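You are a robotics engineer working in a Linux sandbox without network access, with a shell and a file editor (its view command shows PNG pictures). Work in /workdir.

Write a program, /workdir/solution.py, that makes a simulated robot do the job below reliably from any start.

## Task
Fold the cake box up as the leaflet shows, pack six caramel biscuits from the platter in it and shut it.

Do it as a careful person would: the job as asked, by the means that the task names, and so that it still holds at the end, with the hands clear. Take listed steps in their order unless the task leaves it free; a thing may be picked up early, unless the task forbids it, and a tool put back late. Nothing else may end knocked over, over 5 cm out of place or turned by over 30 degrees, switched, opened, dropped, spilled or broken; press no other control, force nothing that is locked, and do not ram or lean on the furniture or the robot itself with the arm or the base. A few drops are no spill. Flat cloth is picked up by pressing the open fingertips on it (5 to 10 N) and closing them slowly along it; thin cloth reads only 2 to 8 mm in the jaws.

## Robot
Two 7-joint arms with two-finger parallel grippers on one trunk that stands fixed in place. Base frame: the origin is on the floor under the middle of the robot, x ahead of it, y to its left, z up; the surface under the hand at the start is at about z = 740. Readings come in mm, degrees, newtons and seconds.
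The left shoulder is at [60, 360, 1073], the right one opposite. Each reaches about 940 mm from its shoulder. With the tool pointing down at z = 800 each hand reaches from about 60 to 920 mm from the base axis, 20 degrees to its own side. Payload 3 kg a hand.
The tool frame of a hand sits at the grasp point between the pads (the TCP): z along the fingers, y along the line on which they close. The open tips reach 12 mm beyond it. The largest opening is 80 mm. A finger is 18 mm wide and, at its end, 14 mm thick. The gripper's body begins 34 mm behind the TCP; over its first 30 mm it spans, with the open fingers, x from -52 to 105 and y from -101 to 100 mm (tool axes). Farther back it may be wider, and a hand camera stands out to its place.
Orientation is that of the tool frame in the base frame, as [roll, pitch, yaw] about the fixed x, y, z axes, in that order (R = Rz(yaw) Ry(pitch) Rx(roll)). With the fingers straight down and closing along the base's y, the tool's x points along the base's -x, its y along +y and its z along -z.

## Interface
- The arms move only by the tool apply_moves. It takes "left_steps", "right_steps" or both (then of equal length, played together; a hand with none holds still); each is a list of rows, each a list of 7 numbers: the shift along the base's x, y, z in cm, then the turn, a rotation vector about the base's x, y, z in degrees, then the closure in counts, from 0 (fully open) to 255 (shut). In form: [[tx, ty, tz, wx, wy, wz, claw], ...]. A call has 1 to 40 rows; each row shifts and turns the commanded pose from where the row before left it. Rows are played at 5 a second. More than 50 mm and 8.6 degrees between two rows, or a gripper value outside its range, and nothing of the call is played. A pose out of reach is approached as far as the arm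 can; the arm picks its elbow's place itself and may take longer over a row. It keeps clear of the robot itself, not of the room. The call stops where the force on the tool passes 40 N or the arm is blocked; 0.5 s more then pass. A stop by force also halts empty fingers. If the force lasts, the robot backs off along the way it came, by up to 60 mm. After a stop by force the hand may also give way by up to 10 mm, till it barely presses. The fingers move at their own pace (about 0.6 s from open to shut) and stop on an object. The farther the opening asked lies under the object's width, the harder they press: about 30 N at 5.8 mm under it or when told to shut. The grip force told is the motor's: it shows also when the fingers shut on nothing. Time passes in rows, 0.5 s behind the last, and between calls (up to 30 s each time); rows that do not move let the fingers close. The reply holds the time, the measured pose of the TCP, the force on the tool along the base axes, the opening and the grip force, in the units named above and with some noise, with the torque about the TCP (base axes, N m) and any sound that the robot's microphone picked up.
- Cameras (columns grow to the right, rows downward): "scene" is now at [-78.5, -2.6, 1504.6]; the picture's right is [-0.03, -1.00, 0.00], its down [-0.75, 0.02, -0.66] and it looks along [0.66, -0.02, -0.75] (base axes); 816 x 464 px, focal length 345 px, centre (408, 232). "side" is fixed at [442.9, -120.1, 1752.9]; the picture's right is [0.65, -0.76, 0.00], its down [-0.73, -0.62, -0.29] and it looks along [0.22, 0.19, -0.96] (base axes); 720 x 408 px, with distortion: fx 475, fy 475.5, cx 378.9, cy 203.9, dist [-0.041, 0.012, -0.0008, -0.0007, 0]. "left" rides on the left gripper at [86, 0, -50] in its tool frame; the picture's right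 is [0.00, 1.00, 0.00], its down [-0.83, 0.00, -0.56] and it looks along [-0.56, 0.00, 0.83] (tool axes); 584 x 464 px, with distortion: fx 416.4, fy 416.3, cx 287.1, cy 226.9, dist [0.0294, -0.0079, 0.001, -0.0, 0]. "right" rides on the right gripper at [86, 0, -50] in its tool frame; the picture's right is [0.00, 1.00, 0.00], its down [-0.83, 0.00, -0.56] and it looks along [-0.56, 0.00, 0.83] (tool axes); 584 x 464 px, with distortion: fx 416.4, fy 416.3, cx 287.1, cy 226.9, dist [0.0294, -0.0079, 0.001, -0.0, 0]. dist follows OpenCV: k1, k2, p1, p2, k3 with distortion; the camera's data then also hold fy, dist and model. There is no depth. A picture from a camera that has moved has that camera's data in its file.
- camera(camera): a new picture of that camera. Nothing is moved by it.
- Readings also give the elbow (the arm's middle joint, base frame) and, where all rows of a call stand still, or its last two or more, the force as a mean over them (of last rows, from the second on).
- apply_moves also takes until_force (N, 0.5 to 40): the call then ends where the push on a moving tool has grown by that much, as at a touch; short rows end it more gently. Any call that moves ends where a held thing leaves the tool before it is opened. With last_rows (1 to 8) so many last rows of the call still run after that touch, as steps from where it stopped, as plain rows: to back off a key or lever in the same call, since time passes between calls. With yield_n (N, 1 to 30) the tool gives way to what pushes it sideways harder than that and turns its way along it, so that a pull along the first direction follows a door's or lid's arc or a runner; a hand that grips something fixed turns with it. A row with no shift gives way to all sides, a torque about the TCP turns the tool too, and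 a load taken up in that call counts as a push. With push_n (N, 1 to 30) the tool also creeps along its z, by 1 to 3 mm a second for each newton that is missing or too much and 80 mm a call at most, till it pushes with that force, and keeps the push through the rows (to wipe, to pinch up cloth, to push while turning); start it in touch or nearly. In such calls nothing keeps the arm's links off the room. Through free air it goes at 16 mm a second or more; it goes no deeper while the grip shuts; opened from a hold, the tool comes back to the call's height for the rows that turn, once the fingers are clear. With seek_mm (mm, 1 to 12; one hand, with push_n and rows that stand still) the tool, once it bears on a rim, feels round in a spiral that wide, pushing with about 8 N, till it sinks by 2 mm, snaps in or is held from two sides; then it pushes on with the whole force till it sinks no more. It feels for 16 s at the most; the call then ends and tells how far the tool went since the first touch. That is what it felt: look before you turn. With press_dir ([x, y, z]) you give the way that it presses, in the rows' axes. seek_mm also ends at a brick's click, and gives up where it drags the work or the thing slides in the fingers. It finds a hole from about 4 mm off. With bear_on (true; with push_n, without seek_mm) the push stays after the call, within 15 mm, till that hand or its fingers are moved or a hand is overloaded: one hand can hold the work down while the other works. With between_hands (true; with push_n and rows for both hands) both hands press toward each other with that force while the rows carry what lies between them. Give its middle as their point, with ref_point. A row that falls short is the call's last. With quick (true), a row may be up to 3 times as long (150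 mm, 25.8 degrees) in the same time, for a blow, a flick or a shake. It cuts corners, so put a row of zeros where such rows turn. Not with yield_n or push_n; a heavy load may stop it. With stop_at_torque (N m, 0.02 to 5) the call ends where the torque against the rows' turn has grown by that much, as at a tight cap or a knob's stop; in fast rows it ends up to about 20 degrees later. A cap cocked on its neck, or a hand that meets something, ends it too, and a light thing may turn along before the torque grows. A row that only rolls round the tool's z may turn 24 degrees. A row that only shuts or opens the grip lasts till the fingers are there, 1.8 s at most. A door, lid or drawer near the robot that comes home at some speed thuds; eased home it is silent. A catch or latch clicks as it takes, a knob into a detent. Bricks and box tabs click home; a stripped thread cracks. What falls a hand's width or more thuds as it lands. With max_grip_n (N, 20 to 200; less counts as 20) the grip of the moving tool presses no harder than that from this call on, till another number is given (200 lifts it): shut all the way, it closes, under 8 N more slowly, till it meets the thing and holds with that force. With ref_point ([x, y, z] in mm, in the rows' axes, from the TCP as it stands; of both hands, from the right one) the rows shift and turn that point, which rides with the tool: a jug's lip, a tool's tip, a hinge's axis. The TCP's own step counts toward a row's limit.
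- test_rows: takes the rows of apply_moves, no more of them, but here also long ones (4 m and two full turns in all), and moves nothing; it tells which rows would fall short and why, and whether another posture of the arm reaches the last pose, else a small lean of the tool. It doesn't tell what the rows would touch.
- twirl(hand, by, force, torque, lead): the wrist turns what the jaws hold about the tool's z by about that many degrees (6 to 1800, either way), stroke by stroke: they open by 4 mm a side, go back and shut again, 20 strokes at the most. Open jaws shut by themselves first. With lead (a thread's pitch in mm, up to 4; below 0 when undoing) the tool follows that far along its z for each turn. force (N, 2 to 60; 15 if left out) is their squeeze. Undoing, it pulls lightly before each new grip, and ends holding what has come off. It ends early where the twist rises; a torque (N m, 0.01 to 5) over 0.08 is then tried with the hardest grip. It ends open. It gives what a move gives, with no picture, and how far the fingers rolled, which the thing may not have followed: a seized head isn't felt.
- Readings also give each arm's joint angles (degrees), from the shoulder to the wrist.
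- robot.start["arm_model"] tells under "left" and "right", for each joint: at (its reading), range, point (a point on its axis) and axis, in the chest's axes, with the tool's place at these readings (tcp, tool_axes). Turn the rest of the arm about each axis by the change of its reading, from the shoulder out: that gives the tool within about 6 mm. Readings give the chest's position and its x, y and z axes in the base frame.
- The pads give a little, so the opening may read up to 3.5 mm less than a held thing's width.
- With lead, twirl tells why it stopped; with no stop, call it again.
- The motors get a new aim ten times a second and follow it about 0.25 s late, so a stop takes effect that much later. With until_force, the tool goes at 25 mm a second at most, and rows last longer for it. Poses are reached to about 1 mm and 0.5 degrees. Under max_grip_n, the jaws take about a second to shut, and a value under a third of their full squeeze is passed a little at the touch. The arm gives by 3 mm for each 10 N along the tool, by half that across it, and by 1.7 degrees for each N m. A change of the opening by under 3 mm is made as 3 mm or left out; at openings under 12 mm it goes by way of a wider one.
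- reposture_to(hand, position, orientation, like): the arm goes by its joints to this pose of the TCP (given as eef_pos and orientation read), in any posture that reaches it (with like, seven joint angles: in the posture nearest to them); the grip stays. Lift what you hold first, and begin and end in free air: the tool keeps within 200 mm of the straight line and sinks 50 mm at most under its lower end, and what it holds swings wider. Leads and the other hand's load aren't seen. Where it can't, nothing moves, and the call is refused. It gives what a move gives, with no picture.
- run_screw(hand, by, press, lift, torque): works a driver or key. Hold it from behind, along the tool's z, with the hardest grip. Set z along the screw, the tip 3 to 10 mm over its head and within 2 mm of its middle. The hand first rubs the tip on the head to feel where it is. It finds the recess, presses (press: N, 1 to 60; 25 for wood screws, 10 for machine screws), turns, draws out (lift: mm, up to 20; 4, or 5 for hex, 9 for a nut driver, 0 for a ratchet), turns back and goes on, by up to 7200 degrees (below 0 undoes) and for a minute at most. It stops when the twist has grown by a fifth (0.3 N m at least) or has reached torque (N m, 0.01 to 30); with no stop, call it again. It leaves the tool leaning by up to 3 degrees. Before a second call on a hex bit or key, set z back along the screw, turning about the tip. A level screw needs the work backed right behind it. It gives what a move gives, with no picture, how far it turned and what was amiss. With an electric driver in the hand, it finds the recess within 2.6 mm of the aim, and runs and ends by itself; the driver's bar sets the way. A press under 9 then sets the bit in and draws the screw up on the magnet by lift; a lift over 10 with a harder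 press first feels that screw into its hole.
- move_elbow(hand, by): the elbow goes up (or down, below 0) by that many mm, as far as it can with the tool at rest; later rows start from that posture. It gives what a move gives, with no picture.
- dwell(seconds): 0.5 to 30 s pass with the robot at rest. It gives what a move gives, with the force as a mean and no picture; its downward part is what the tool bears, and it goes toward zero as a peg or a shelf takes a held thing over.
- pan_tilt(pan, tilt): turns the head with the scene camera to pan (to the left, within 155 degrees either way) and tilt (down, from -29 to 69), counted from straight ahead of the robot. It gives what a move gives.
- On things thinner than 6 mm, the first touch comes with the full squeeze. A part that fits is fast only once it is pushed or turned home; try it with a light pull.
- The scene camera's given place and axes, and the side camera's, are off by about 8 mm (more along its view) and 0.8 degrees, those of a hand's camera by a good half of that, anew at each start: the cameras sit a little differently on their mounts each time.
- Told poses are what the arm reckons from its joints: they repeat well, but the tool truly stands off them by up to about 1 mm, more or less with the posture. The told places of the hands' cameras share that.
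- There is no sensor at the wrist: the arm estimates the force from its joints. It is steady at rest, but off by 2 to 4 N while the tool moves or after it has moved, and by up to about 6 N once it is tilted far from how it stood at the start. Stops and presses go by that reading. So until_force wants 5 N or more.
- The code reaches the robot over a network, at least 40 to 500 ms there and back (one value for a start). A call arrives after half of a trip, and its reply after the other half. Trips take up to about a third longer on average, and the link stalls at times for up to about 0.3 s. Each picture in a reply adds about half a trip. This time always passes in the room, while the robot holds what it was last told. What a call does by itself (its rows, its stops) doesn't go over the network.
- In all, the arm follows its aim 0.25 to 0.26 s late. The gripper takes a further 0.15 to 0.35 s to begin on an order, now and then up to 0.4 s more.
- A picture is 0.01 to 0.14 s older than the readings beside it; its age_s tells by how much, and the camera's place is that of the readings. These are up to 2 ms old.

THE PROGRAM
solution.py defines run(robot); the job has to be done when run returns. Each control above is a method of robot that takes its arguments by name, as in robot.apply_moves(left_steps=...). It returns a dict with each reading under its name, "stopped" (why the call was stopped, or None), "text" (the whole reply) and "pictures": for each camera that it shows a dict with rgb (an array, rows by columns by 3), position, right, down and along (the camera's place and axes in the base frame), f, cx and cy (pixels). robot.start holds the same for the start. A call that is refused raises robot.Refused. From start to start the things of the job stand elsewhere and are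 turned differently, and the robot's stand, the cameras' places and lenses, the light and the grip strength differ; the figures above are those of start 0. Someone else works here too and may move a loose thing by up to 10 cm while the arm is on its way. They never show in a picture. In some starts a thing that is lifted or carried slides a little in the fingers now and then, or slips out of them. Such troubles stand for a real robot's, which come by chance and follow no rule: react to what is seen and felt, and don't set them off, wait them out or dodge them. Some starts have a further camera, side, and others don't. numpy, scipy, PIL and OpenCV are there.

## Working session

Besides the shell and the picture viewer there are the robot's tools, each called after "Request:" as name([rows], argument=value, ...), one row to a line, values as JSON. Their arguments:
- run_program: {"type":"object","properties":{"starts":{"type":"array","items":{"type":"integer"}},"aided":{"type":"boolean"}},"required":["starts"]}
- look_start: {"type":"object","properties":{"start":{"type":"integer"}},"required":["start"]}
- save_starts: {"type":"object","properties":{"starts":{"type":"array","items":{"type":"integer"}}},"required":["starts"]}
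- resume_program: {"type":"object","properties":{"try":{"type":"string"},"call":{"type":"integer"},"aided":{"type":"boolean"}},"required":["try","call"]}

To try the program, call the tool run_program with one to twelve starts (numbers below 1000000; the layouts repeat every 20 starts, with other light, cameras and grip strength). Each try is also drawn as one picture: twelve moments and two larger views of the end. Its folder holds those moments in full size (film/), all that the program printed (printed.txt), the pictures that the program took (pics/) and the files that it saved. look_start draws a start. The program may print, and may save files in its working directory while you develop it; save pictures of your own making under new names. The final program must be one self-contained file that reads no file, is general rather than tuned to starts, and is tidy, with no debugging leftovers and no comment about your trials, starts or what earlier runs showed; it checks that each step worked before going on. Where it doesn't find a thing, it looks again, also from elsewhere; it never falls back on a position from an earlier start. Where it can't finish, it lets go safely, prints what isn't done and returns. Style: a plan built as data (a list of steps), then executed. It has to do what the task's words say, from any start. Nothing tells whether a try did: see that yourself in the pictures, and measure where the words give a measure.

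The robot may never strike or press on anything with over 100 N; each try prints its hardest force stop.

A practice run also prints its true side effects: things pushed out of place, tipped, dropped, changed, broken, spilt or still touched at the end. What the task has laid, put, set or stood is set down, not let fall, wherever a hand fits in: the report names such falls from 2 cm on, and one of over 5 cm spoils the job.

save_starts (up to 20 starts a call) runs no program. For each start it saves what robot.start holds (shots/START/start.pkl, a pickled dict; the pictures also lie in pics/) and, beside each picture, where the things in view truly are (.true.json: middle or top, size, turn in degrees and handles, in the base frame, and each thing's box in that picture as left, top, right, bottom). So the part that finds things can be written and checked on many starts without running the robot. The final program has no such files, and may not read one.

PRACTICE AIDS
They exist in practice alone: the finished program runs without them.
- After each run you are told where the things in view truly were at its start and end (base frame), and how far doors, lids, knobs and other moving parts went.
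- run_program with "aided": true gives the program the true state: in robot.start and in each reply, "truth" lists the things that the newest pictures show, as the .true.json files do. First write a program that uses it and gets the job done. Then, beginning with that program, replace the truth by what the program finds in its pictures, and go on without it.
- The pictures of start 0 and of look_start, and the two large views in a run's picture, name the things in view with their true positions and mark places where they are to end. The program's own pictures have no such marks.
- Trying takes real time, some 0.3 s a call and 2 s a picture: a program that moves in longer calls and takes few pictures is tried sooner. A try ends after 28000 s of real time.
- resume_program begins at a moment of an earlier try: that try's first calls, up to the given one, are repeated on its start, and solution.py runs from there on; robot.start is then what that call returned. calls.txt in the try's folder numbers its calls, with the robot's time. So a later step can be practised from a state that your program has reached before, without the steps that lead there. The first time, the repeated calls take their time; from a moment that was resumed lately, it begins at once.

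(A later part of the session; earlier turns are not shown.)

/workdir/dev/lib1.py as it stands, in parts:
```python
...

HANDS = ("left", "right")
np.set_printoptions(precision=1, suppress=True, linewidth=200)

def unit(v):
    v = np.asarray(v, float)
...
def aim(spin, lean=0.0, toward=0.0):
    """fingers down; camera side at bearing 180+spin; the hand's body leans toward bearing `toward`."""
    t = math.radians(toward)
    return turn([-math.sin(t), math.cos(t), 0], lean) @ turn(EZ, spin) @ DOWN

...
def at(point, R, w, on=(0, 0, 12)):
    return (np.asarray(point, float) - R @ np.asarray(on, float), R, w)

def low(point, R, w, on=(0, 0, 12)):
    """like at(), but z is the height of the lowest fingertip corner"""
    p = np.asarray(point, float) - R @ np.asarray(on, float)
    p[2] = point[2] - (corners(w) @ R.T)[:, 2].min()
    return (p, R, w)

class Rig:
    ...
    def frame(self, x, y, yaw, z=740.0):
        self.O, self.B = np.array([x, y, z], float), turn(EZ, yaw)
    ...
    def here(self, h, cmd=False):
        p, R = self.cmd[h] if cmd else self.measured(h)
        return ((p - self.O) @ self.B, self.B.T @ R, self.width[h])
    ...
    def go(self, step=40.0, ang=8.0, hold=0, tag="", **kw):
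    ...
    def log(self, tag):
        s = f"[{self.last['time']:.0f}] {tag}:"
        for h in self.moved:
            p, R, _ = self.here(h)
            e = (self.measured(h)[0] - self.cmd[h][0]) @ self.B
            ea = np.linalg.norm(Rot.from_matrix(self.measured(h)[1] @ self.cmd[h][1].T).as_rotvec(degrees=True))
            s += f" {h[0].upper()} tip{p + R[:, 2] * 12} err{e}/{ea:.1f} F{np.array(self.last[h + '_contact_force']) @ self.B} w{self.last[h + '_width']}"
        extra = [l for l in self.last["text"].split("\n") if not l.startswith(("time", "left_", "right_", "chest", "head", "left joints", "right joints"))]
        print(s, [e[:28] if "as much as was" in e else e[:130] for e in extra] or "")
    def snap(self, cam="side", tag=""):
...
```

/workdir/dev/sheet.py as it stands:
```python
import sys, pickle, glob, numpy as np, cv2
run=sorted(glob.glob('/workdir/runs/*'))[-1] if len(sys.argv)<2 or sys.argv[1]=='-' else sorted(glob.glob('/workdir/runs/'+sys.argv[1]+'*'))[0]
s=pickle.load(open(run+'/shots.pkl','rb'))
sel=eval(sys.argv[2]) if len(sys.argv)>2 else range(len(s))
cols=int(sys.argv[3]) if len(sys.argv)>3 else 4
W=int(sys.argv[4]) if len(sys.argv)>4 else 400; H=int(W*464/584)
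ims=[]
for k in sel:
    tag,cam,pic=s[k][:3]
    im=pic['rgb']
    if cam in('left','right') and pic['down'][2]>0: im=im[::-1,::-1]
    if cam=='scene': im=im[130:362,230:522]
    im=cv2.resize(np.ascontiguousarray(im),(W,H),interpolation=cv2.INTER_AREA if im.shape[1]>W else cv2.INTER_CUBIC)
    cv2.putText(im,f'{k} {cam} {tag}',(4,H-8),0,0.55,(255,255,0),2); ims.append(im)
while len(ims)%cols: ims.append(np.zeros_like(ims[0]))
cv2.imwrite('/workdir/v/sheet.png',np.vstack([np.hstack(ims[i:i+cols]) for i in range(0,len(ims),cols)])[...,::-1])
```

View /workdir/v/sheet.png

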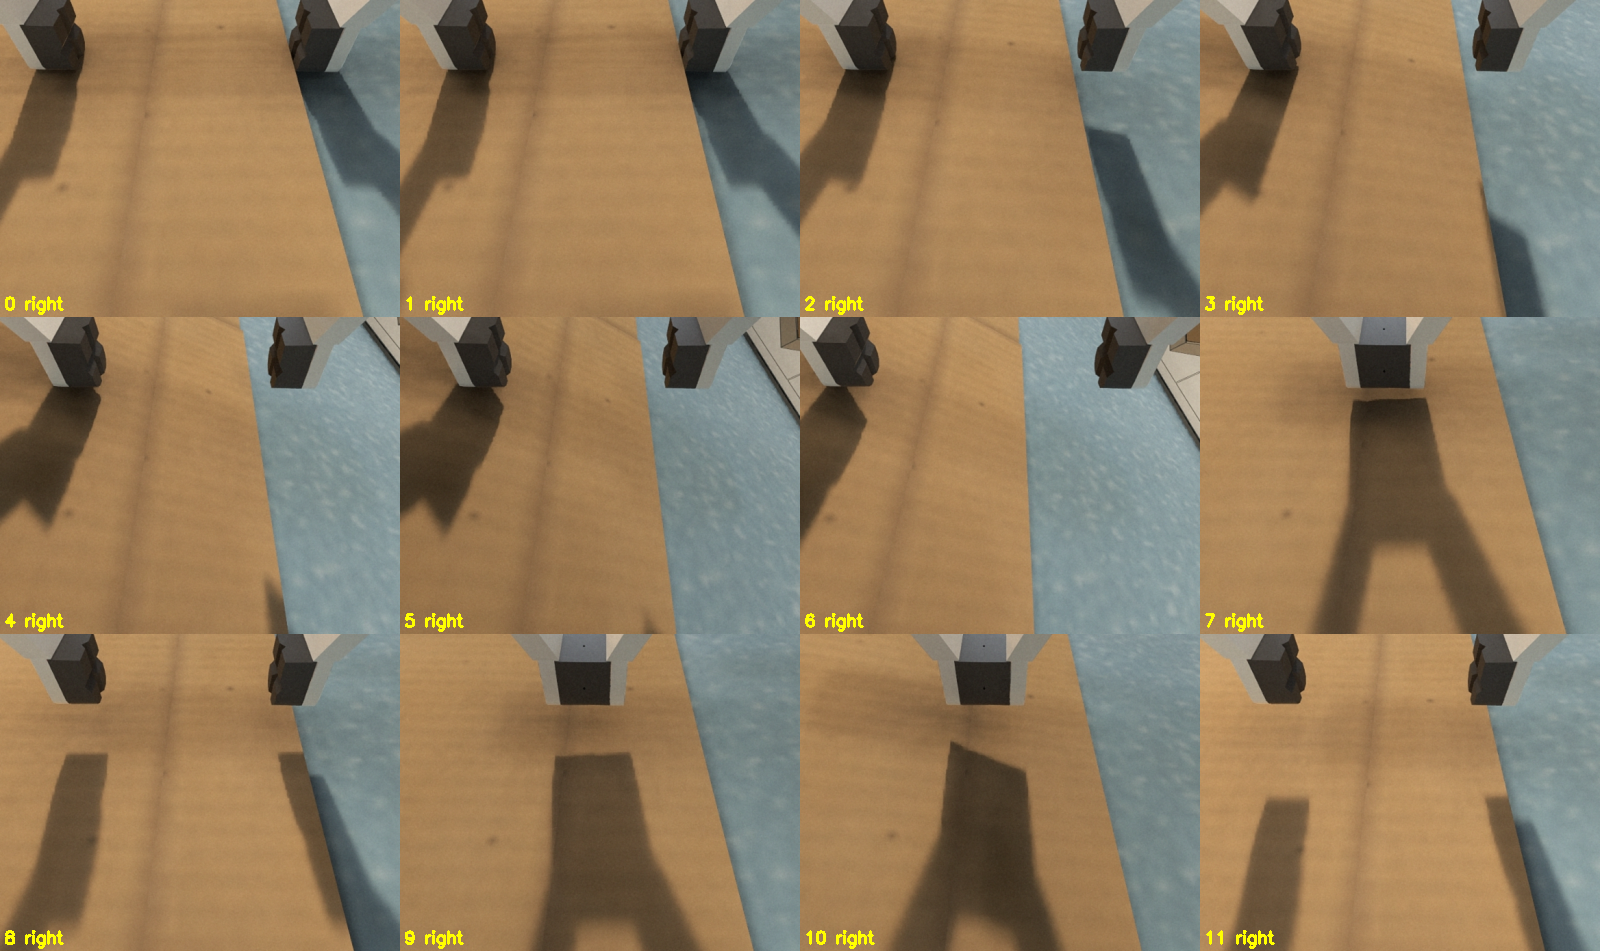

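```bash
cd /workdir; cat dev/lib1.py > solution.py; cat >> solution.py <<'E'

def run(robot):
    a = Rig(robot)
    a.frame(527, 110, -3.4)
    H, L, Y = 89.4, 48.1, 0
    def pose(phi, xi, under, sink, more=0):
        t = math.radians(phi)
        ex, ez = H + L * math.cos(t), 1.5 + L * math.sin(t)
        d = math.hypot(ex - xi, ez - 3); w = d - 14.5
        psi = math.degrees(math.atan2(ez - 3, ex - xi) - math.atan2(1.2, d))
        R = aim(90, psi + more, 180)
        s = 1 if R[0, 1] > 0 else -1
        p, R, _ = at([xi, Y, 3 - sink], R, w, (0, -s * (w / 2 + 14.5), 12))
        return p, R, w - under
    def look(tag):
        print("      grip", a.last["right_gripper_force"], "torque", a.last["right_ft_torque"], "ori", a.last["right_orientation"])
        a.snap("right", tag); a.snap("scene", tag)
    a.go(left=([-50, 330, 250], aim(0), 80), right=low([100, 0, 150], aim(90), 76), tag="over")
    p, R, w = pose(0, 50, -5, 0, 1.0)
    a.go(right=(p + [0, 0, 8], R, w), tag="near")
    a.go(right=(p - [0, 0, 8], R, w), step=2, until_force=6, tag="touch")
    N = dict(push_n=28, bear_on=True)
    a.go(right=a.here("right"), hold=4, tag="press", **N)
    look("press")
    a.go(right=pose(0, 50, 6, 0, 1.0), hold=3, tag="squeeze", **N)
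    look("squeeze")
    for a0, a1 in ((0, 15), (15, 30), (30, 45), (45, 55)):
        a.go(right=[pose(f, 50, 6 + f / 10, 0, 1.0) for f in range(a0 + 5, a1 + 1, 5)], hold=2, tag=f"phi {a1}", **N)
        look(f"phi {a1}")
    p, R, w = pose(55, 50, -15, 0)
    a.go(right=(p + [7, 0, 8], R, 80), hold=2, tag="open")
    look("open")
    a.go(right=low([106, Y, 20], aim(90), 80), tag="upright")
    a.go(right=low([106, Y, 8], aim(90), 80), tag="upright")
    a.go(right=[low([106, Y, 8], aim(90), 50), low([95, Y, 8], aim(90), 20), low([H, Y, 8], aim(90), 0)], step=3, hold=3, tag="pinch")
    look("pinch")
    def held(phi, w):
        t = math.radians(phi)
        return at([H + 12 * math.cos(t), Y, 1.5 + 12 * math.sin(t)], aim(90, phi - 90, 180), w)
    a.go(right=held(90, 60), hold=3, tag="open"); a.snap("scene")
    for phi in (100, 110, 120):
        a.go(right=held(90, 0), hold=3, tag="pinch"); a.snap("scene")
        a.go(right=[held(f, 0) for f in range(95, phi + 1, 5)], hold=3, tag=f"bend {phi}"); a.snap("scene")
        a.go(right=(held(90, 60)[0] + [0, 0, 6], aim(90), 60), hold=3, tag="open"); a.snap("scene")
    robot.dwell(seconds=20); a.snap("scene")
E
```

```text
(no output)
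```

Request:
run_program(starts=[0], aided=true)

```text
start 0: the program ran to its end; ended at 67 s after 51 calls; force stops 1, the hardest at 40 N; side effects: none; picture: runs/009_start0/film.png
truly, at the start (base frame, mm): cake box middle [527.0, 110.0, 741.0], turned -3.0 degrees; caramel biscuit middle [764.0, -233.0, 758.0], turned 82.0 degrees; cake box inside top [527.0, 112.0, 743.0], turned -3.0 degrees; caramel biscuit middle [775.0, -158.0, 758.0], turned 122.0 degrees; caramel biscuit middle [687.0, -223.0, 758.0], turned 162.0 degrees; caramel biscuit middle [698.0, -147.0, 758.0], turned -158.0 degrees; caramel biscuit middle [610.0, -212.0, 758.0], turned -118.0 degrees; caramel biscuit middle [621.0, -136.0, 758.0], turned -78.0 degrees; cake box right back ear middle [648.0, 222.0, 741.0], turned to 0.0 degrees (shut 90.0, open 0.0); cake box right side middle [641.0, 103.0, 741.0], turned to 0.0 degrees (shut 90.0, open 0.0); cake box right lid wing middle [645.0, 340.0, 741.0], turned to 0.0 degrees (shut 90.0, open 0.0); cake box back wall middle [534.0, 229.0, 741.0], turned to -0.0 degrees (shut 90.0, open 0.0); cake box lid middle [541.0, 343.0, 741.0], turned to 0.0 degrees (shut 90.0, open 0.0); cake box inner wall middle [516.0, -64.0, 741.0], turned to 0.0 degrees (shut 90.0, open 0.0); cake box leaflet middle [947.0, 155.0, 873.0], turned -84.0 degrees; cake box wall top middle [518.0, -37.0, 741.0], turned to -0.0 degrees (shut 90.0, open 0.0)
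truly, at the end (base frame, mm): cake box middle [460.0, 123.0, 741.0], turned -9.0 degrees; caramel biscuit middle [764.0, -233.0, 758.0], turned 82.0 degrees; cake box inside top [461.0, 125.0, 743.0], turned -9.0 degrees; caramel biscuit middle [775.0, -158.0, 758.0], turned 122.0 degrees; caramel biscuit middle [687.0, -223.0, 758.0], turned 162.0 degrees; caramel biscuit middle [698.0, -147.0, 758.0], turned -158.0 degrees; caramel biscuit middle [610.0, -212.0, 758.0], turned -118.0 degrees; caramel biscuit middle [621.0, -136.0, 758.0], turned -78.0 degrees; cake box right side middle [573.0, 104.0, 744.0], turned to 6.8 degrees (shut 90.0, open 0.0); cake box right back ear middle [592.0, 222.0, 744.0], turned to 0.2 degrees (shut 90.0, open 0.0); cake box right front ear middle [553.0, -14.0, 744.0], turned to -0.0 degrees (shut 90.0, open 0.0); cake box back wall middle [480.0, 241.0, 741.0], turned to -0.0 degrees (shut 90.0, open 0.0); cake box front wall middle [441.0, 5.0, 742.0], turned to 0.1 degrees (shut 90.0, open 0.0); cake box wall top middle [436.0, -22.0, 742.0], turned to -0.0 degrees (shut 90.0, open 0.0); cake box right lid wing middle [602.0, 339.0, 742.0], turned to 0.2 degrees (shut 90.0, open 0.0); cake box inner wall middle [432.0, -49.0, 742.0], turned to -0.0 degrees (shut 90.0, open 0.0)
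truly, parts that move: cake box right back ear turns from 90 (shut) to 0 (open) degrees: 0 at the start, 0 to 0.2 on the way, 0.2 at the end; cake box right side turns from 90 (shut) to 0 (open) degrees: 0 at the start, 0 to 25.6 on the way, 6.8 at the end; cake box right lid wing turns from 90 (shut) to 0 (open) degrees: 0 at the start, 0 to 0.2 on the way, 0.2 at the end; cake box back wall turns from 90 (shut) to 0 (open) degrees: -0 at the start, -0 to 0.2 on the way, -0 at the end; cake box lid turns from 90 (shut) to 0 (open) degrees: 0 at the start, 0 to 0 on the way, 0 at the end; cake box inner wall turns from 90 (shut) to 0 (open) degrees: 0 at the start, 0 to 0 on the way, -0 at the end; cake box wall top turns from 90 (shut) to 0 (open) degrees: -0 at the start, -0 to -0 on the way, -0 at the end; cake box right front ear turns from 90 (shut) to 0 (open) degrees: -0 at the start, -0 to -0 on the way, -0 at the end
 right side 8 [([521.0, 110.0, 741.0], -4.0, 0)]
[22] upright: R tip[105.8  -0.7  17.3] err[-0.3 -0.7 -2.7]/0.4 F[0.3 1.  1.3] w79.9 ['stops so far: 1, the hardest at 40 N']
[23] upright: R tip[105.9   0.7   8.4] err[-0.2  0.7  0.4]/0.4 F[ 0.6 -0.2  0.5] w79.9 ['stops so far: 1, the hardest at 40 N']
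[26] pinch: R tip[89.9  0.8  8.7] err[0.4 0.8 0.7]/0.3 F[-0.3 -0.5  0.4] w0.0 ['stops so far: 1, the hardest at 40 N']
      grip 21.8 torque [0.14, -0.02, 0.07] ori [-179.8, 0.0, -93.6]
    pinch right | right side 6 [([481.0, 119.0, 741.0], -8.0, 0)]
    pinch scene | right side 6 [([481.0, 119.0, 741.0], -8.0, 0)]
[28] open: R tip[90.   1.3 14. ] err[0.6 1.2 0.5]/0.4 F[ 0.1 -0.6  0.4] w60.4 ['stops so far: 1, the hardest at 40 N']
     scene | right side 7 [([481.0, 119.0, 741.0], -8.0, 0)]
[30] pinch: R tip[90.   1.3 14. ] err[0.6 1.2 0.5]/0.4 F[ 0.1 -0.5  0.5] w0.0 ['stops so far: 1, the hardest at 40 N']
     scene | right side 7 [([481.0, 119.0, 741.0], -8.0, 0)]
[32] bend 100: R tip[87.5  0.3 14.2] err[0.2 0.4 0.9]/0.2 F[-0.4 -0.5 -0.4] w0.0 ['stops so far: 1, the hardest at 40 N']
     scene | right side 7 [([481.0, 119.0, 741.0], -8.0, 0)]
[33] open: R tip[89.   0.3 19.3] err[-0.5  0.3 -0.2]/0.1 F[ 0.5 -0.3 -0.9] w60.1 ['stops so far: 1, the hardest at 40 N']
     scene | right side 7 [([481.0, 119.0, 741.0], -8.0, 0)]
[35] pinch: R tip[89.5  0.5 13.6] err[0.1 0.5 0.1]/0.1 F[ 0.1 -0.4 -1. ] w0.0 ['stops so far: 1, the hardest at 40 N']
     scene | right side 7 [([481.0, 119.0, 741.0], -8.0, 0)]
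[37] bend 110: R tip[85.5  0.9 12.5] err[ 0.1  0.9 -0.3]/0.4 F[ 0.8 -0.2 -0.6] w0.0 ['stops so far: 1, the hardest at 40 N']
     scene | right side 7 [([481.0, 119.0, 741.0], -8.0, 0)]
[39] open: R tip[89.7  0.6 19.6] err[0.2 0.6 0.1]/0.4 F[ 0.5 -1.5 -0.7] w60.4 ['stops so far: 1, the hardest at 40 N']
     scene | right side 7 [([481.0, 119.0, 741.0], -8.0, 0)]
[41] pinch: R tip[89.5  0.5 13.6] err[0.  0.5 0.1]/0.3 F[ 0.2 -1.  -0.8] w0.0 ['stops so far: 1, the hardest at 40 N']
     scene | right side 7 [([481.0, 119.0, 741.0], -8.0, 0)]
[44] bend 120: R tip[83.2  0.3 12.4] err[-0.2  0.4  0.5]/0.3 F[0.9 0.8 1.3] w0.0 ['stops so far: 1, the hardest at 40 N']
     scene | right side 6 [([480.0, 119.0, 742.0], -8.0, 0)]
[46] open: R tip[89.5  0.4 19.2] err[ 0.   0.4 -0.3]/0.3 F[ 0.8 -1.3  0.9] w60.1 ['stops so far: 1, the hardest at 40 N']
     scene | right side 7 [([460.0, 123.0, 741.0], -9.0, 0)]
     scene | right side 7 [([460.0, 123.0, 741.0], -9.0, 0)]
```

```bash
cd /workdir; head -32 $(ls -d runs/* | tail -1)/printed.txt | cut -c1-160; python3 dev/sheet.py - "range(0,16,2)"
```

```text
[3] over: L tip[-50.1 330.2 238.4] err[-0.2  0.2  0.4]/0.3 F[ 1.3 -0.4  1.6] w79.9 R tip[100.   -0.8 149.8] err[ 0.  -0.8 -0.2]/0.1 F[ 0.  -0.5 -0.1] w75.9 
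[4] near: R tip[101.    0.1  11. ] err[0.  0.1 0.7]/0.2 F[ 0.8 -0.5  0.7] w75.9 
[6] touch: R tip[101.7  -0.1   2.5] err[ 0.7 -0.1  8.2]/0.1 F[0.2 0.7 0.5] w75.9 ['stopped in row 7 (right hand']
[8] press: R tip[102.3   0.2   1.4] err[ 0.7  0.2 -1.1]/0.8 F[-7.  -9.5 29.3] w76.6 
      grip 1.6 torque [-0.11, 0.7, 0.17] ori [178.5, 0.1, -93.2]
    press right |  [([527.0, 111.0, 741.0], -3.0, 0)]
    press scene |  [([527.0, 111.0, 741.0], -3.0, 0)]
[10] squeeze: R tip[102.7   1.2   2. ] err[ 1.8  1.1 -0.3]/0.4 F[-0.4 -5.2 27.8] w68.6 
      grip 3.7 torque [-0.13, 1.08, 0.14] ori [179.0, 0.3, -93.5]
    squeeze right | right side 1 [([525.0, 112.0, 741.0], -4.0, 0)]
    squeeze scene | right side 1 [([525.0, 112.0, 741.0], -4.0, 0)]
[12] phi 15: R tip[102.    1.4   7.1] err[ 2.1  1.4 -2.5]/0.7 F[ 3.1 -3.4 31.3] w68.0 
      grip 8.5 torque [0.05, 1.53, -0.18] ori [-173.2, 0.2, -93.5]
    phi 15 right | right side 12 [([525.0, 112.0, 741.0], -4.0, 0)]
    phi 15 scene | right side 12 [([525.0, 112.0, 741.0], -4.0, 0)]
[15] phi 30: R tip[100.5   1.4  13.1] err[ 3.   1.3 -3.3]/0.8 F[ 8.6  0.3 32.8] w64.4 
      grip 11.7 torque [0.09, 1.23, -0.08] ori [-163.9, 0.6, -93.7]
    phi 30 right | right side 26 [([525.0, 112.0, 741.0], -4.0, 0)]
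    phi 30 scene | right side 26 [([525.0, 112.0, 741.0], -4.0, 0)]
[17] phi 45: R tip[92.4  1.2 17. ] err[-1.   1.2 -5.4]/0.6 F[ 3.8 -1.  34.7] w52.5 
      grip 0.1 torque [0.24, 1.35, 0.03] ori [-155.4, -0.1, -93.5]
    phi 45 right | right side 8; front wall 0 [([524.0, 112.0, 741.0], -4.0, 0)]
    phi 45 scene | right side 8; front wall 0 [([524.0, 112.0, 741.0], -4.0, 0)]
[19] phi 55: R tip[90.7  1.1 20.2] err[ 1.   1.  -5.4]/0.3 F[ 2.1  2.  34.2] w52.1 
      grip 0.0 torque [0.27, 1.13, -0.39] ori [-150.5, 0.3, -93.3]
    phi 55 right | right side 8; front wall 0 [([524.0, 112.0, 741.0], -4.0, 0)]
    phi 55 scene | right side 8; front wall 0 [([524.0, 112.0, 741.0], -4.0, 0)]
[20] open: R tip[99.7 -0.6 28. ] err[ 2.6 -0.5 -4.8]/0.5 F[-0.  -1.4  5. ] w79.5 ['stops so far: 1, the hardest at 40 N', 'stopped in row 3 (right hand): the fo
      grip 0.0 torque [0.15, 0.03, -0.15] ori [-151.8, -0.2, -93.6]
    open right | right side 8 [([521.0, 110.0, 741.0], -4.0, 0)]
    open scene | right side 8 [([521.0, 110.0, 741.0], -4.0, 0)]
[22] upright: R tip[105.8  -0.7  17.3] err[-0.3 -0.7 -2.7]/0.4 F[0.3 1.  1.3] w79.9 ['stops so far: 1, the hardest at 40 N']
```

View /workdir/v/sheet.png

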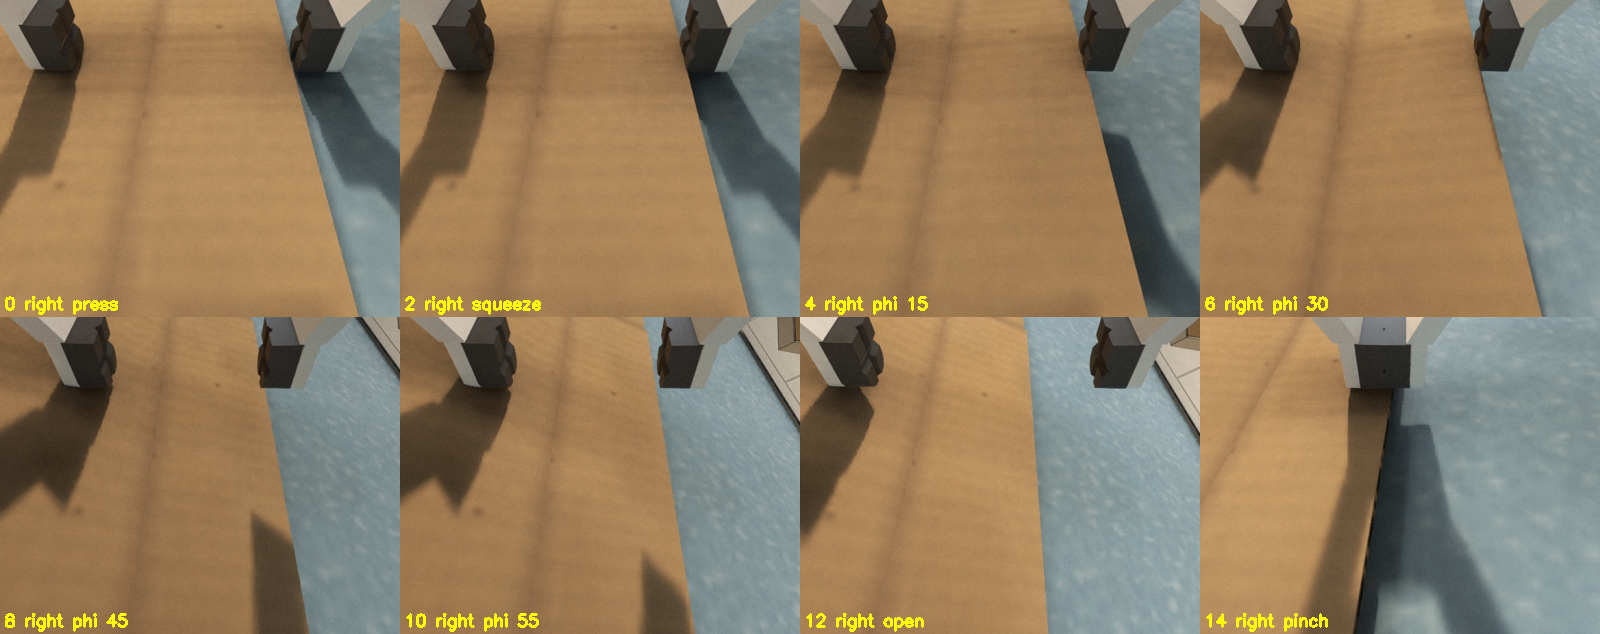

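```bash
cd /workdir; cat dev/lib1.py > solution.py; cat >> solution.py <<'E'

def run(robot):
    a = Rig(robot)
    a.frame(527, 110, -3.4)
    H, L, Y = 89.4, 48.1, 0
    def pose(phi, xi, under, bite, more=0):
        t = math.radians(phi)
        ex, ez = H + L * math.cos(t), 1.5 + L * math.sin(t)
        d = math.hypot(ex - xi, ez - 3); w = math.sqrt(d * d - bite * bite) - 14.5
        psi = math.degrees(math.atan2(ez - 3, ex - xi) - math.asin(bite / d))
        R = aim(90, psi + more, 180)
        s = 1 if R[0, 1] > 0 else -1
        p, R, _ = at([xi, Y, 3], R, w - under / 2, (0, -s * ((w - under / 2) / 2 + 14.5), 12))
        return p, R, w - under
    def look(tag):
        print("      grip", a.last["right_gripper_force"], "asked", a.width["right"])
        r = a.snap("scene", tag)
        T = {t["name"]: t for t in r["truth"]}
        return T
    def reframe(T):
        b = T["cake box"]; a.frame(*b["centre"][:2], b["yaw"])
    a.go(left=([-50, 330, 250], aim(0), 80), right=low([100, 0, 150], aim(90), 76), tag="over")
    N = dict(push_n=28, bear_on=True)
    phi = 0
    for top, bite in ((28, 1.2), (55, None)):
        bite = bite or min(14, L * math.sin(math.radians(phi)) + 1)
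        p, R, w = pose(phi, 50, -6, bite, 1.0)
        a.go(right=(p + [0, 0, 8], R, w), tag="near")
        a.go(right=(p - [0, 0, 8], R, w), step=2, until_force=6, tag="touch")
        a.go(right=a.here("right"), hold=3, tag="press", **N)
        a.go(right=pose(phi, 50, 9, bite, 1.0), hold=2, tag="squeeze", **N)
        print("      grip", a.last["right_gripper_force"], "asked", a.width["right"])
        a.go(right=[pose(f, 50, 9 + (f - phi) / 8, bite, 1.0) for f in np.linspace(phi, top, 6)[1:]], tag=f"phi {top}", **N)
        look(f"phi {top}"); a.snap("right")
        p, R, w = a.here("right")
        a.go(right=[(p + [3, 0, 10], R, w + 6), (p + [10, 0, 20], R, 80)], hold=1, tag="open")
        T = look("open"); reframe(T); phi = T["cake box right side"]["now"]
    a.go(right=low([103, Y, 30], aim(90), 80), tag="upright")
    a.go(right=low([103, Y, 2], aim(90, 3, 0), 80), tag="upright")
    a.go(right=low([103, Y, -6], aim(90, 3, 0), 80), step=2, until_force=6, tag="touch")
    a.go(right=a.here("right"), hold=2, tag="press")
    a.go(right=[low([110, Y, 6], aim(90), 50), low([99, Y, 8], aim(90), 20), low([H, Y, 8], aim(90), 0)], step=3, hold=3, tag="pinch")
    reframe(look("pinch")); a.snap("right")
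    def held(phi, w):
        t = math.radians(phi)
        return at([H + 12 * math.cos(t), Y, 1.5 + 12 * math.sin(t)], aim(90, phi - 90, 180), w)
    a.go(right=held(90, 60), hold=3, tag="open"); reframe(look("o"))
    for phi in (100, 110, 120):
        a.go(right=held(90, 0), hold=3, tag="pinch")
        a.go(right=[held(f, 0) for f in range(95, phi + 1, 5)], hold=3, tag=f"bend {phi}"); look("b")
        a.go(right=(held(90, 60)[0] + [0, 0, 6], aim(90), 60), hold=3, tag="open"); reframe(look("o"))
    robot.dwell(seconds=20); a.snap("scene")
E
```

```text
(no output)
```

Request:
run_program(starts=[0], aided=true)

```text
start 0: the program ran to its end; ended at 70 s after 45 calls; force stops 2, the hardest at 40 N; side effects: none; picture: runs/010_start0/film.png
truly, at the start (base frame, mm): cake box middle [527.0, 110.0, 741.0], turned -3.0 degrees; caramel biscuit middle [764.0, -233.0, 758.0], turned 82.0 degrees; cake box inside top [527.0, 112.0, 743.0], turned -3.0 degrees; caramel biscuit middle [775.0, -158.0, 758.0], turned 122.0 degrees; caramel biscuit middle [687.0, -223.0, 758.0], turned 162.0 degrees; caramel biscuit middle [698.0, -147.0, 758.0], turned -158.0 degrees; caramel biscuit middle [610.0, -212.0, 758.0], turned -118.0 degrees; caramel biscuit middle [621.0, -136.0, 758.0], turned -78.0 degrees; cake box right back ear middle [648.0, 222.0, 741.0], turned to 0.0 degrees (shut 90.0, open 0.0); cake box right side middle [641.0, 103.0, 741.0], turned to 0.0 degrees (shut 90.0, open 0.0); cake box right lid wing middle [645.0, 340.0, 741.0], turned to 0.0 degrees (shut 90.0, open 0.0); cake box back wall middle [534.0, 229.0, 741.0], turned to -0.0 degrees (shut 90.0, open 0.0); cake box lid middle [541.0, 343.0, 741.0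], turned to 0.0 degrees (shut 90.0, open 0.0); cake box inner wall middle [516.0, -64.0, 741.0], turned to 0.0 degrees (shut 90.0, open 0.0); cake box leaflet middle [947.0, 155.0, 873.0], turned -84.0 degrees; cake box wall top middle [518.0, -37.0, 741.0], turned to -0.0 degrees (shut 90.0, open 0.0)
truly, at the end (base frame, mm): cake box middle [497.0, 117.0, 742.0], turned -6.0 degrees; caramel biscuit middle [764.0, -233.0, 758.0], turned 82.0 degrees; cake box inside top [497.0, 119.0, 743.0], turned -6.0 degrees; caramel biscuit middle [775.0, -158.0, 758.0], turned 122.0 degrees; caramel biscuit middle [687.0, -223.0, 758.0], turned 162.0 degrees; caramel biscuit middle [698.0, -147.0, 758.0], turned -158.0 degrees; caramel biscuit middle [610.0, -212.0, 758.0], turned -118.0 degrees; caramel biscuit middle [621.0, -136.0, 758.0], turned -78.0 degrees; cake box right side middle [611.0, 105.0, 742.0], turned to 0.4 degrees (shut 90.0, open 0.0); cake box right back ear middle [623.0, 223.0, 742.0], turned to 0.4 degrees (shut 90.0, open 0.0); cake box right front ear middle [598.0, -15.0, 742.0], turned to 0.3 degrees (shut 90.0, open 0.0); cake box front wall middle [485.0, -2.0, 742.0], turned to 0.1 degrees (shut 90.0, open 0.0); cake box back wall middle [509.0, 236.0, 742.0], turned to -0.0 degrees (shut 90.0, open 0.0); cake box wall top middle [482.0, -29.0, 742.0], turned to -0.0 degrees (shut 90.0, open 0.0); cake box inner wall middle [479.0, -57.0, 742.0], turned to -0.0 degrees (shut 90.0, open 0.0); cake box left side middle [384.0, 129.0, 742.0], turned to 0.2 degrees (shut 90.0, open 0.0)
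truly, parts that move: cake box right back ear turns from 90 (shut) to 0 (open) degrees: 0 at the start, 0 to 0.4 on the way, 0.4 at the end; cake box right side turns from 90 (shut) to 0 (open) degrees: 0 at the start, 0 to 0.5 on the way, 0.4 at the end; cake box right lid wing turns from 90 (shut) to 0 (open) degrees: 0 at the start, 0 to 0 on the way, 0 at the end; cake box back wall turns from 90 (shut) to 0 (open) degrees: -0 at the start, -0 to 0.3 on the way, -0 at the end; cake box lid turns from 90 (shut) to 0 (open) degrees: 0 at the start, 0 to 0 on the way, 0 at the end; cake box inner wall turns from 90 (shut) to 0 (open) degrees: 0 at the start, 0 to 0 on the way, -0 at the end; cake box wall top turns from 90 (shut) to 0 (open) degrees: -0 at the start, -0 to -0 on the way, -0 at the end; cake box right front ear turns from 90 (shut) to 0 (open) degrees: -0 at the start, -0 to 0.3 on the way, 0.3 at the end
-0.4  0.7] w79.5 ['stops so far: 2, the hardest at 40 N']
[24] upright: R tip[103.   -1.    5.4] err[-0.  -1.   0.6]/0.3 F[ 1.5 -0.1  1. ] w79.5 ['stops so far: 2, the hardest at 40 N']
[25] touch: R tip[103.4  -0.3   2.3] err[ 0.3 -0.3  5.5]/0.7 F[0.2 0.  0.8] w79.5 ['stops so far: 2, the hardest at 40 N', 'stopped in row 4 (right hand']
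[27] press: R tip[103.7  -0.3   2.7] err[0.3 0.  0.4]/0.4 F[ 0.7 -0.   1.7] w79.5 ['stops so far: 2, the hardest at 40 N']
[30] pinch: R tip[89.8 -0.2  7.8] err[ 0.5 -0.2 -0.2]/0.4 F[0.6 0.2 0.8] w0.0 ['stops so far: 2, the hardest at 40 N']
      grip 23.2 asked 0
    pinch scene |  [([497.0, 117.0, 742.0], -6.0, 0)]
     right |  [([497.0, 117.0, 742.0], -6.0, 0)]
[32] open: R tip[89.2 -0.7 13.4] err[-0.1 -0.7 -0.1]/0.5 F[ 0.5  0.6 -0.3] w60.1 ['stops so far: 2, the hardest at 40 N']
      grip 0.1 asked 60
    o scene |  [([497.0, 117.0, 742.0], -6.0, 0)]
[34] pinch: R tip[89.2 -0.7 13.3] err[-0.1 -0.7 -0.2]/0.5 F[ 0.5  0.6 -0.3] w0.0 ['stops so far: 2, the hardest at 40 N']
[36] bend 100: R tip[87.1 -0.1 13.4] err[-0.2 -0.1  0.1]/0.5 F[ 1.8 -0.1 -0.2] w0.0 ['stops so far: 2, the hardest at 40 N']
      grip 20.5 asked 0
    b scene |  [([497.0, 117.0, 742.0], -6.0, 0)]
[37] open: R tip[88.9 -0.2 19.1] err[-0.4 -0.1 -0.4]/0.5 F[1.5 0.2 0. ] w60.4 ['stops so far: 2, the hardest at 40 N']
      grip 0.0 asked 60
    o scene |  [([497.0, 117.0, 742.0], -6.0, 0)]
[39] pinch: R tip[89.  -0.3 13.4] err[-0.3 -0.2 -0.1]/0.6 F[ 1.4 -0.9  0.2] w0.0 ['stops so far: 2, the hardest at 40 N']
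[41] bend 110: R tip[85.3 -0.4 12.8] err[ 0.1 -0.3  0. ]/0.5 F[ 0.7 -1.7 -0.6] w0.0 ['stops so far: 2, the hardest at 40 N']
      grip 22.8 asked 0
    b scene |  [([497.0, 117.0, 742.0], -6.0, 0)]
[43] open: R tip[89.2 -0.4 19.2] err[-0.2 -0.4 -0.3]/0.4 F[-1.3 -0.4 -0.5] w59.7 ['stops so far: 2, the hardest at 40 N']
      grip 0.0 asked 60
    o scene |  [([497.0, 117.0, 742.0], -6.0, 0)]
[45] pinch: R tip[89.4 -0.6 13. ] err[ 0.  -0.6 -0.5]/0.5 F[-0.9 -1.2  0.5] w0.0 ['stops so far: 2, the hardest at 40 N']
[47] bend 120: R tip[83.1 -0.6 11.7] err[-0.2 -0.5 -0.2]/0.4 F[ 0.5 -0.5 -1.4] w0.0 ['stops so far: 2, the hardest at 40 N']
      grip 23.2 asked 0
    b scene |  [([497.0, 117.0, 742.0], -6.0, 0)]
[49] open: R tip[89.5 -0.6 18.9] err[ 0.2 -0.6 -0.6]/0.3 F[0.3 0.6 0.2] w60.4 ['stops so far: 2, the hardest at 40 N']
      grip 0.1 asked 60
    o scene |  [([497.0, 117.0, 742.0], -6.0, 0)]
     scene |  [([497.0, 117.0, 742.0], -6.0, 0)]
```

```bash
cd /workdir; head -32 $(ls -d runs/* | tail -1)/printed.txt | cut -c1-160; python3 dev/sheet.py - "range(0,12)"
```

```text
[3] over: L tip[-50.1 330.2 238.4] err[-0.2  0.2  0.4]/0.3 F[ 1.3 -0.4  1.6] w79.9 R tip[100.   -0.8 149.8] err[ 0.  -0.8 -0.2]/0.1 F[ 0.  -0.5 -0.1] w75.9 
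[5] near: R tip[102.6  -0.3  10.4] err[ 0.1 -0.3  0.1]/0.2 F[ 0.6 -0.8  0. ] w78.9 
[7] touch: R tip[103.    0.2   2.4] err[0.5 0.1 8.1]/0.2 F[ 0.7 -0.4  0.5] w78.9 ['stopped in row 6 (right hand']
[8] press: R tip[103.5   0.5   1.4] err[ 0.7  0.3 -1. ]/0.7 F[-6.  -9.  27.4] w79.5 
[10] squeeze: R tip[101.9   1.2   2. ] err[ 3.2  1.2 -0.3]/0.4 F[ 2.7 -2.  24.5] w68.0 
      grip 12.0 asked 64.00462844901405
[12] phi 28: R tip[96.3  0.6 11.2] err[ 1.4  0.6 -3.5]/0.7 F[ 6.1 -0.2 24.4] w55.4 
      grip 0.1 asked 57.53196943021811
    phi 28 scene | front wall 1 [([524.0, 111.0, 741.0], -4.0, 0)]
     right | front wall 1 [([524.0, 111.0, 741.0], -4.0, 0)]
[14] open: R tip[101.8  -1.   16.2] err[ -4.5  -1.6 -15. ]/0.4 F[-1.6  0.4  7.2] w79.9 
      grip 0.0 asked 80
    open scene |  [([517.0, 111.0, 741.0], -4.0, 0)]
[15] near: R tip[102.7  -1.3   2.4] err[ 0.1 -1.3 -8. ]/0.3 F[ 5.8  0.1 17.2] w78.9 
[16] touch: R tip[102.4  -1.5   2.3] err[-0.1 -1.5  7.9]/0.3 F[ 0.  -0.1  1.8] w79.9 ['stopped in row 3 (right hand']
[18] press: R tip[102.7  -1.1   1.4] err[ 0.5  0.4 -0.9]/0.7 F[-6.6 -8.5 27.7] w79.9 
[18] squeeze: R tip[101.5   0.7   1.8] err[ 3.   0.7 -0.7]/1.3 F[ 0.6 -0.6  1. ] w68.3 ['stops so far: 1, the hardest at 40 N', 'stopped in row 2 (right hand): 
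      grip 0.0 asked 64.00205263952363
[20] phi 55: R tip[92.3  1.4 19.1] err[ 6.   1.3 -4.5]/0.9 F[-2.3 -4.4 19.1] w45.5 ['stops so far: 1, the hardest at 40 N']
      grip 0.0 asked 46.60886995008277
    phi 55 scene |  [([513.0, 114.0, 741.0], -5.0, 0)]
     right |  [([513.0, 114.0, 741.0], -5.0, 0)]
[21] open: R tip[98.4  1.7 27.6] err[ -3.8   0.2 -11.5]/0.6 F[ 2.5 -1.9  9.5] w78.9 ['stops so far: 2, the hardest at 40 N', 'stopped in row 2 (right hand): the
      grip 0.1 asked 80
    open scene | right side 0 [([505.0, 115.0, 741.0], -5.0, 0)]
[23] upright: R tip[101.1   0.4  23.4] err[-2.   0.5 -6.6]/0.4 F[-0.2 -0.4  0.7] w79.5 ['stops so far: 2, the hardest at 40 N']
[24] upright: R tip[103.   -1.    5.4] err[-0.  -1.   0.6]/0.3 F[ 1.5 -0.1  1. ] w79.5 ['stops so far: 2, the hardest at 40 N']
[25] touch: R tip[103.4  -0.3   2.3] err[ 0.3 -0.3  5.5]/0.7 F[0.2 0.  0.8] w79.5 ['stops so far: 2, the hardest at 40 N', 'stopped in row 4 (right hand']
[27] press: R tip[103.7  -0.3   2.7] err[0.3 0.  0.4]/0.4 F[ 0.7 -0.   1.7] w79.5 ['stops so far: 2, the hardest at 40 N']
[30] pinch: R tip[89.8 -0.2  7.8] err[ 0.5 -0.2 -0.2]/0.4 F[0.6 0.2 0.8] w0.0 ['stops so far: 2, the hardest at 40 N']
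      grip 23.2 asked 0
    pinch scene |  [([497.0, 117.0, 742.0], -6.0, 0)]
```

View /workdir/v/sheet.png

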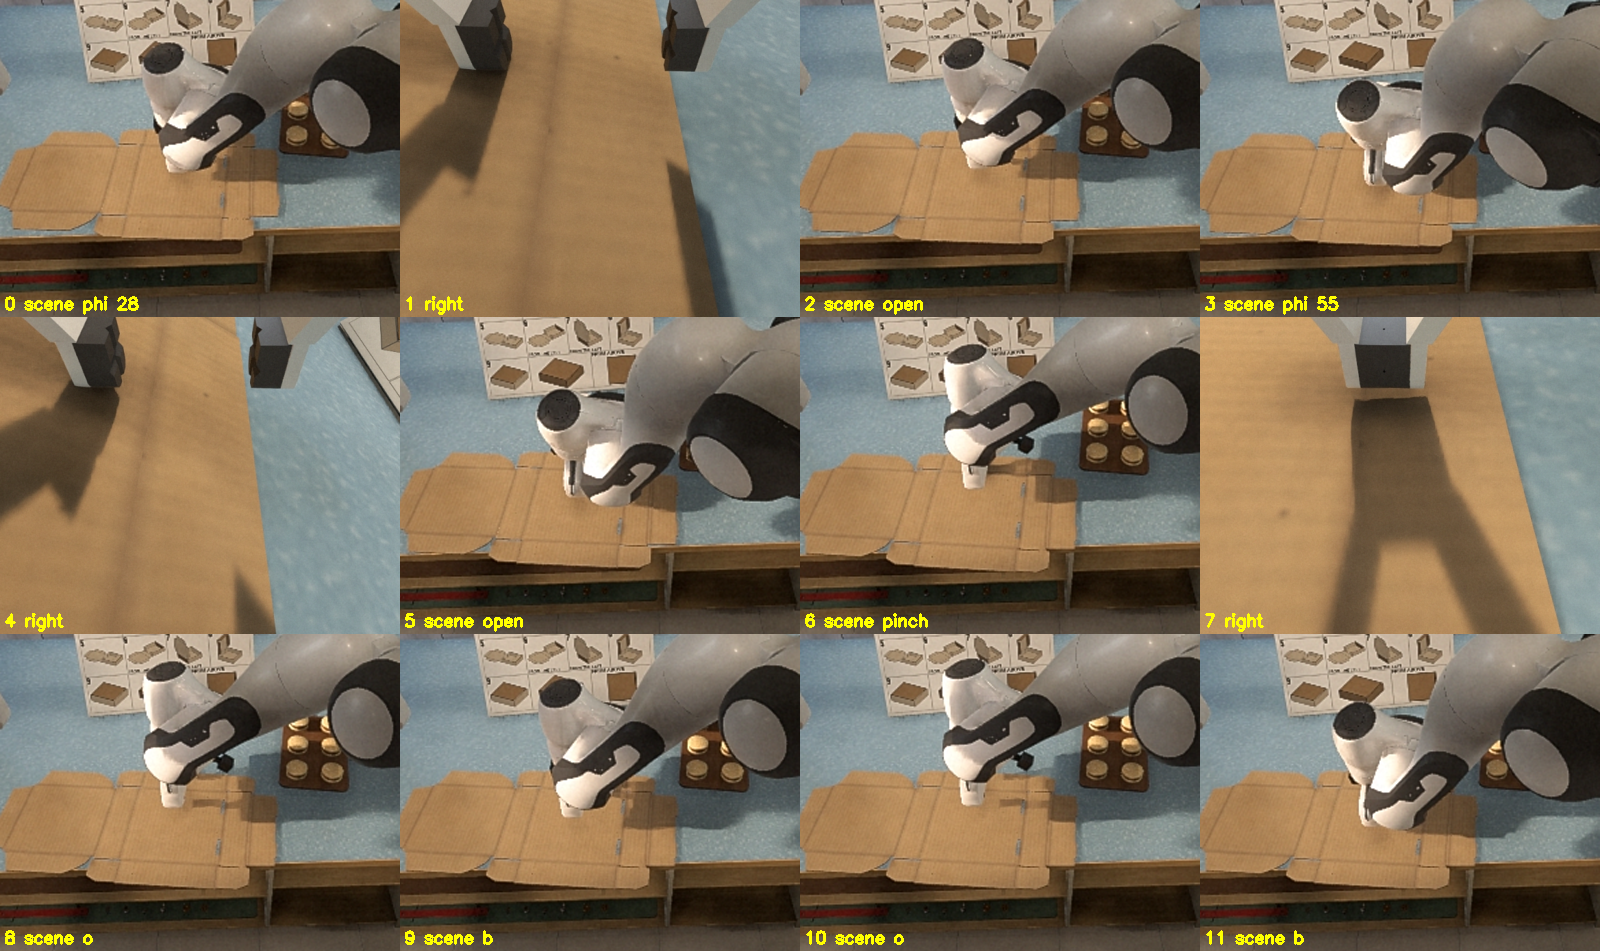

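```bash
cd /workdir; python3 - <<'E'
s=open('dev/lib1.py').read()
s=s.replace('''HANDS = ("left", "right")''','''HANDS = ("left", "right")
import builtins
def print(*a):
    with open("log.txt", "a") as f: builtins.print(*a, file=f)''')
s=s.replace('''if not l.startswith(("time",''','''if not l.startswith(("stops so far", "time",''')
s=s.replace('''w{self.last[h + '_width']}"''','''w{self.last[h + '_width']} g{self.last[h + '_gripper_force']}"''')
open('dev/lib1.py','w').write(s)
E
cat > dev/L <<'E'
#!/bin/bash
cat $(ls -d /workdir/runs/* | tail -1)/log.txt | cut -c1-${1:-170}
E
chmod +x dev/L
cat dev/lib1.py > solution.py; cat >> solution.py <<'E'

def run(robot):
    a = Rig(robot)
    a.frame(527, 110, -3.4)
    H, L, Y = 89.4, 48.1, 0
    def pose(phi, xi, under, bite, more=0):
        t = math.radians(phi)
        ex, ez = H + L * math.cos(t), 1.5 + L * math.sin(t)
        d = math.hypot(ex - xi, ez - 3); w = math.sqrt(d * d - bite * bite) - 14.5
        psi = math.degrees(math.atan2(ez - 3, ex - xi) - math.asin(bite / d))
        R = aim(90, psi + more, 180)
        s = 1 if R[0, 1] > 0 else -1
        p, R, _ = at([xi, Y, 3], R, w - under / 2, (0, -s * ((w - under / 2) / 2 + 14.5), 12))
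        return p, R, w - under
    def look(tag):
        T = {}
        for cam in ("scene", "side"):
            r = a.snap(cam, tag)
            T.update({t["name"]: t for t in r["truth"]})
            if "cake box right side" in T: break
        return T
    def reframe(T):
        b = T["cake box"]; a.frame(*b["centre"][:2], b["yaw"])
    a.go(left=([-50, 330, 250], aim(0), 80), right=low([200, 0, 150], aim(90), 0), tag="over")
    a.go(right=low([200, 0, 8], aim(90), 0), tag="over")
    a.go(right=low([200, 0, -4], aim(90), 0), step=2, until_force=6, tag="touch table")
    for dx in (25, -25):
        p, R, w = a.here("right")
        a.go(right=[(p, R, w)] * 4 + [(p + [0, dx, 0], R, w)], step=2, push_n=15, tag="slide on table", bear_on=True)
    a.go(right=a.here("right"), push_n=5, hold=2, tag="relax")
    a.go(right=low([200, 0, 30], aim(90), 0), tag="up")
    a.go(right=low([0, 0, 10], aim(90), 0), tag="over")
    a.go(right=low([0, 0, -4], aim(90), 0), step=2, until_force=6, tag="touch card")
    for dx in (25, -15):
        p, R, w = a.here("right")
        a.go(right=[(p, R, w)] * 4 + [(p + [0, dx, 0], R, w)], step=2, push_n=15, tag="slide on card", bear_on=True)
        look("slid")
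    a.go(right=a.here("right"), push_n=5, hold=2, tag="relax")
    a.go(right=low([0, 0, 30], aim(90), 0), tag="up")
    reframe(look("start"))
    for more, N, u0, u1 in ((-1, 28, 5, 9), (0, 28, 5, 9), (-1, 20, 4, 7), (-1, 28, 9, 14), (-1, 28, 3, 6), (-0.5, 24, 5, 12)):
        print("=== trial", more, N, u0, u1)
        p, R, w = pose(0, 50, -6, 1.2, more)
        a.go(right=(p + [0, 0, 25], R, w), tag="near")
        a.go(right=(p + [0, 0, 5], R, w), tag="near")
        a.go(right=(p - [0, 0, 8], R, w), step=2, until_force=6, tag="touch")
        dz = a.here("right")[0][2] - p[2]
        def up(q): return (q[0] + [0, 0, dz], q[1], q[2])
        seq = [up(pose(0, 50, -6, 1.2, more))] * 4 + [up(pose(0, 50, u0, 1.2, more))] * 3 + [up(pose(2, 50, u1, 1.2, more))] * 2
        seq += [up(pose(f, 50, u1, 1.2, more)) for f in (6, 10, 15)]
        a.go(right=seq, push_n=N, bear_on=True, tag="scoop")
        look("scoop")
        a.go(right=a.here("right"), push_n=3, hold=4, tag="relax")
        p, R, w = a.here("right")
        a.go(right=[(p + [3, 0, 8], R, w + 6), (p + [6, 0, 20], R, 80)], hold=1, tag="open")
        T = look("open"); reframe(T)
E
```

```text
(no output)
```

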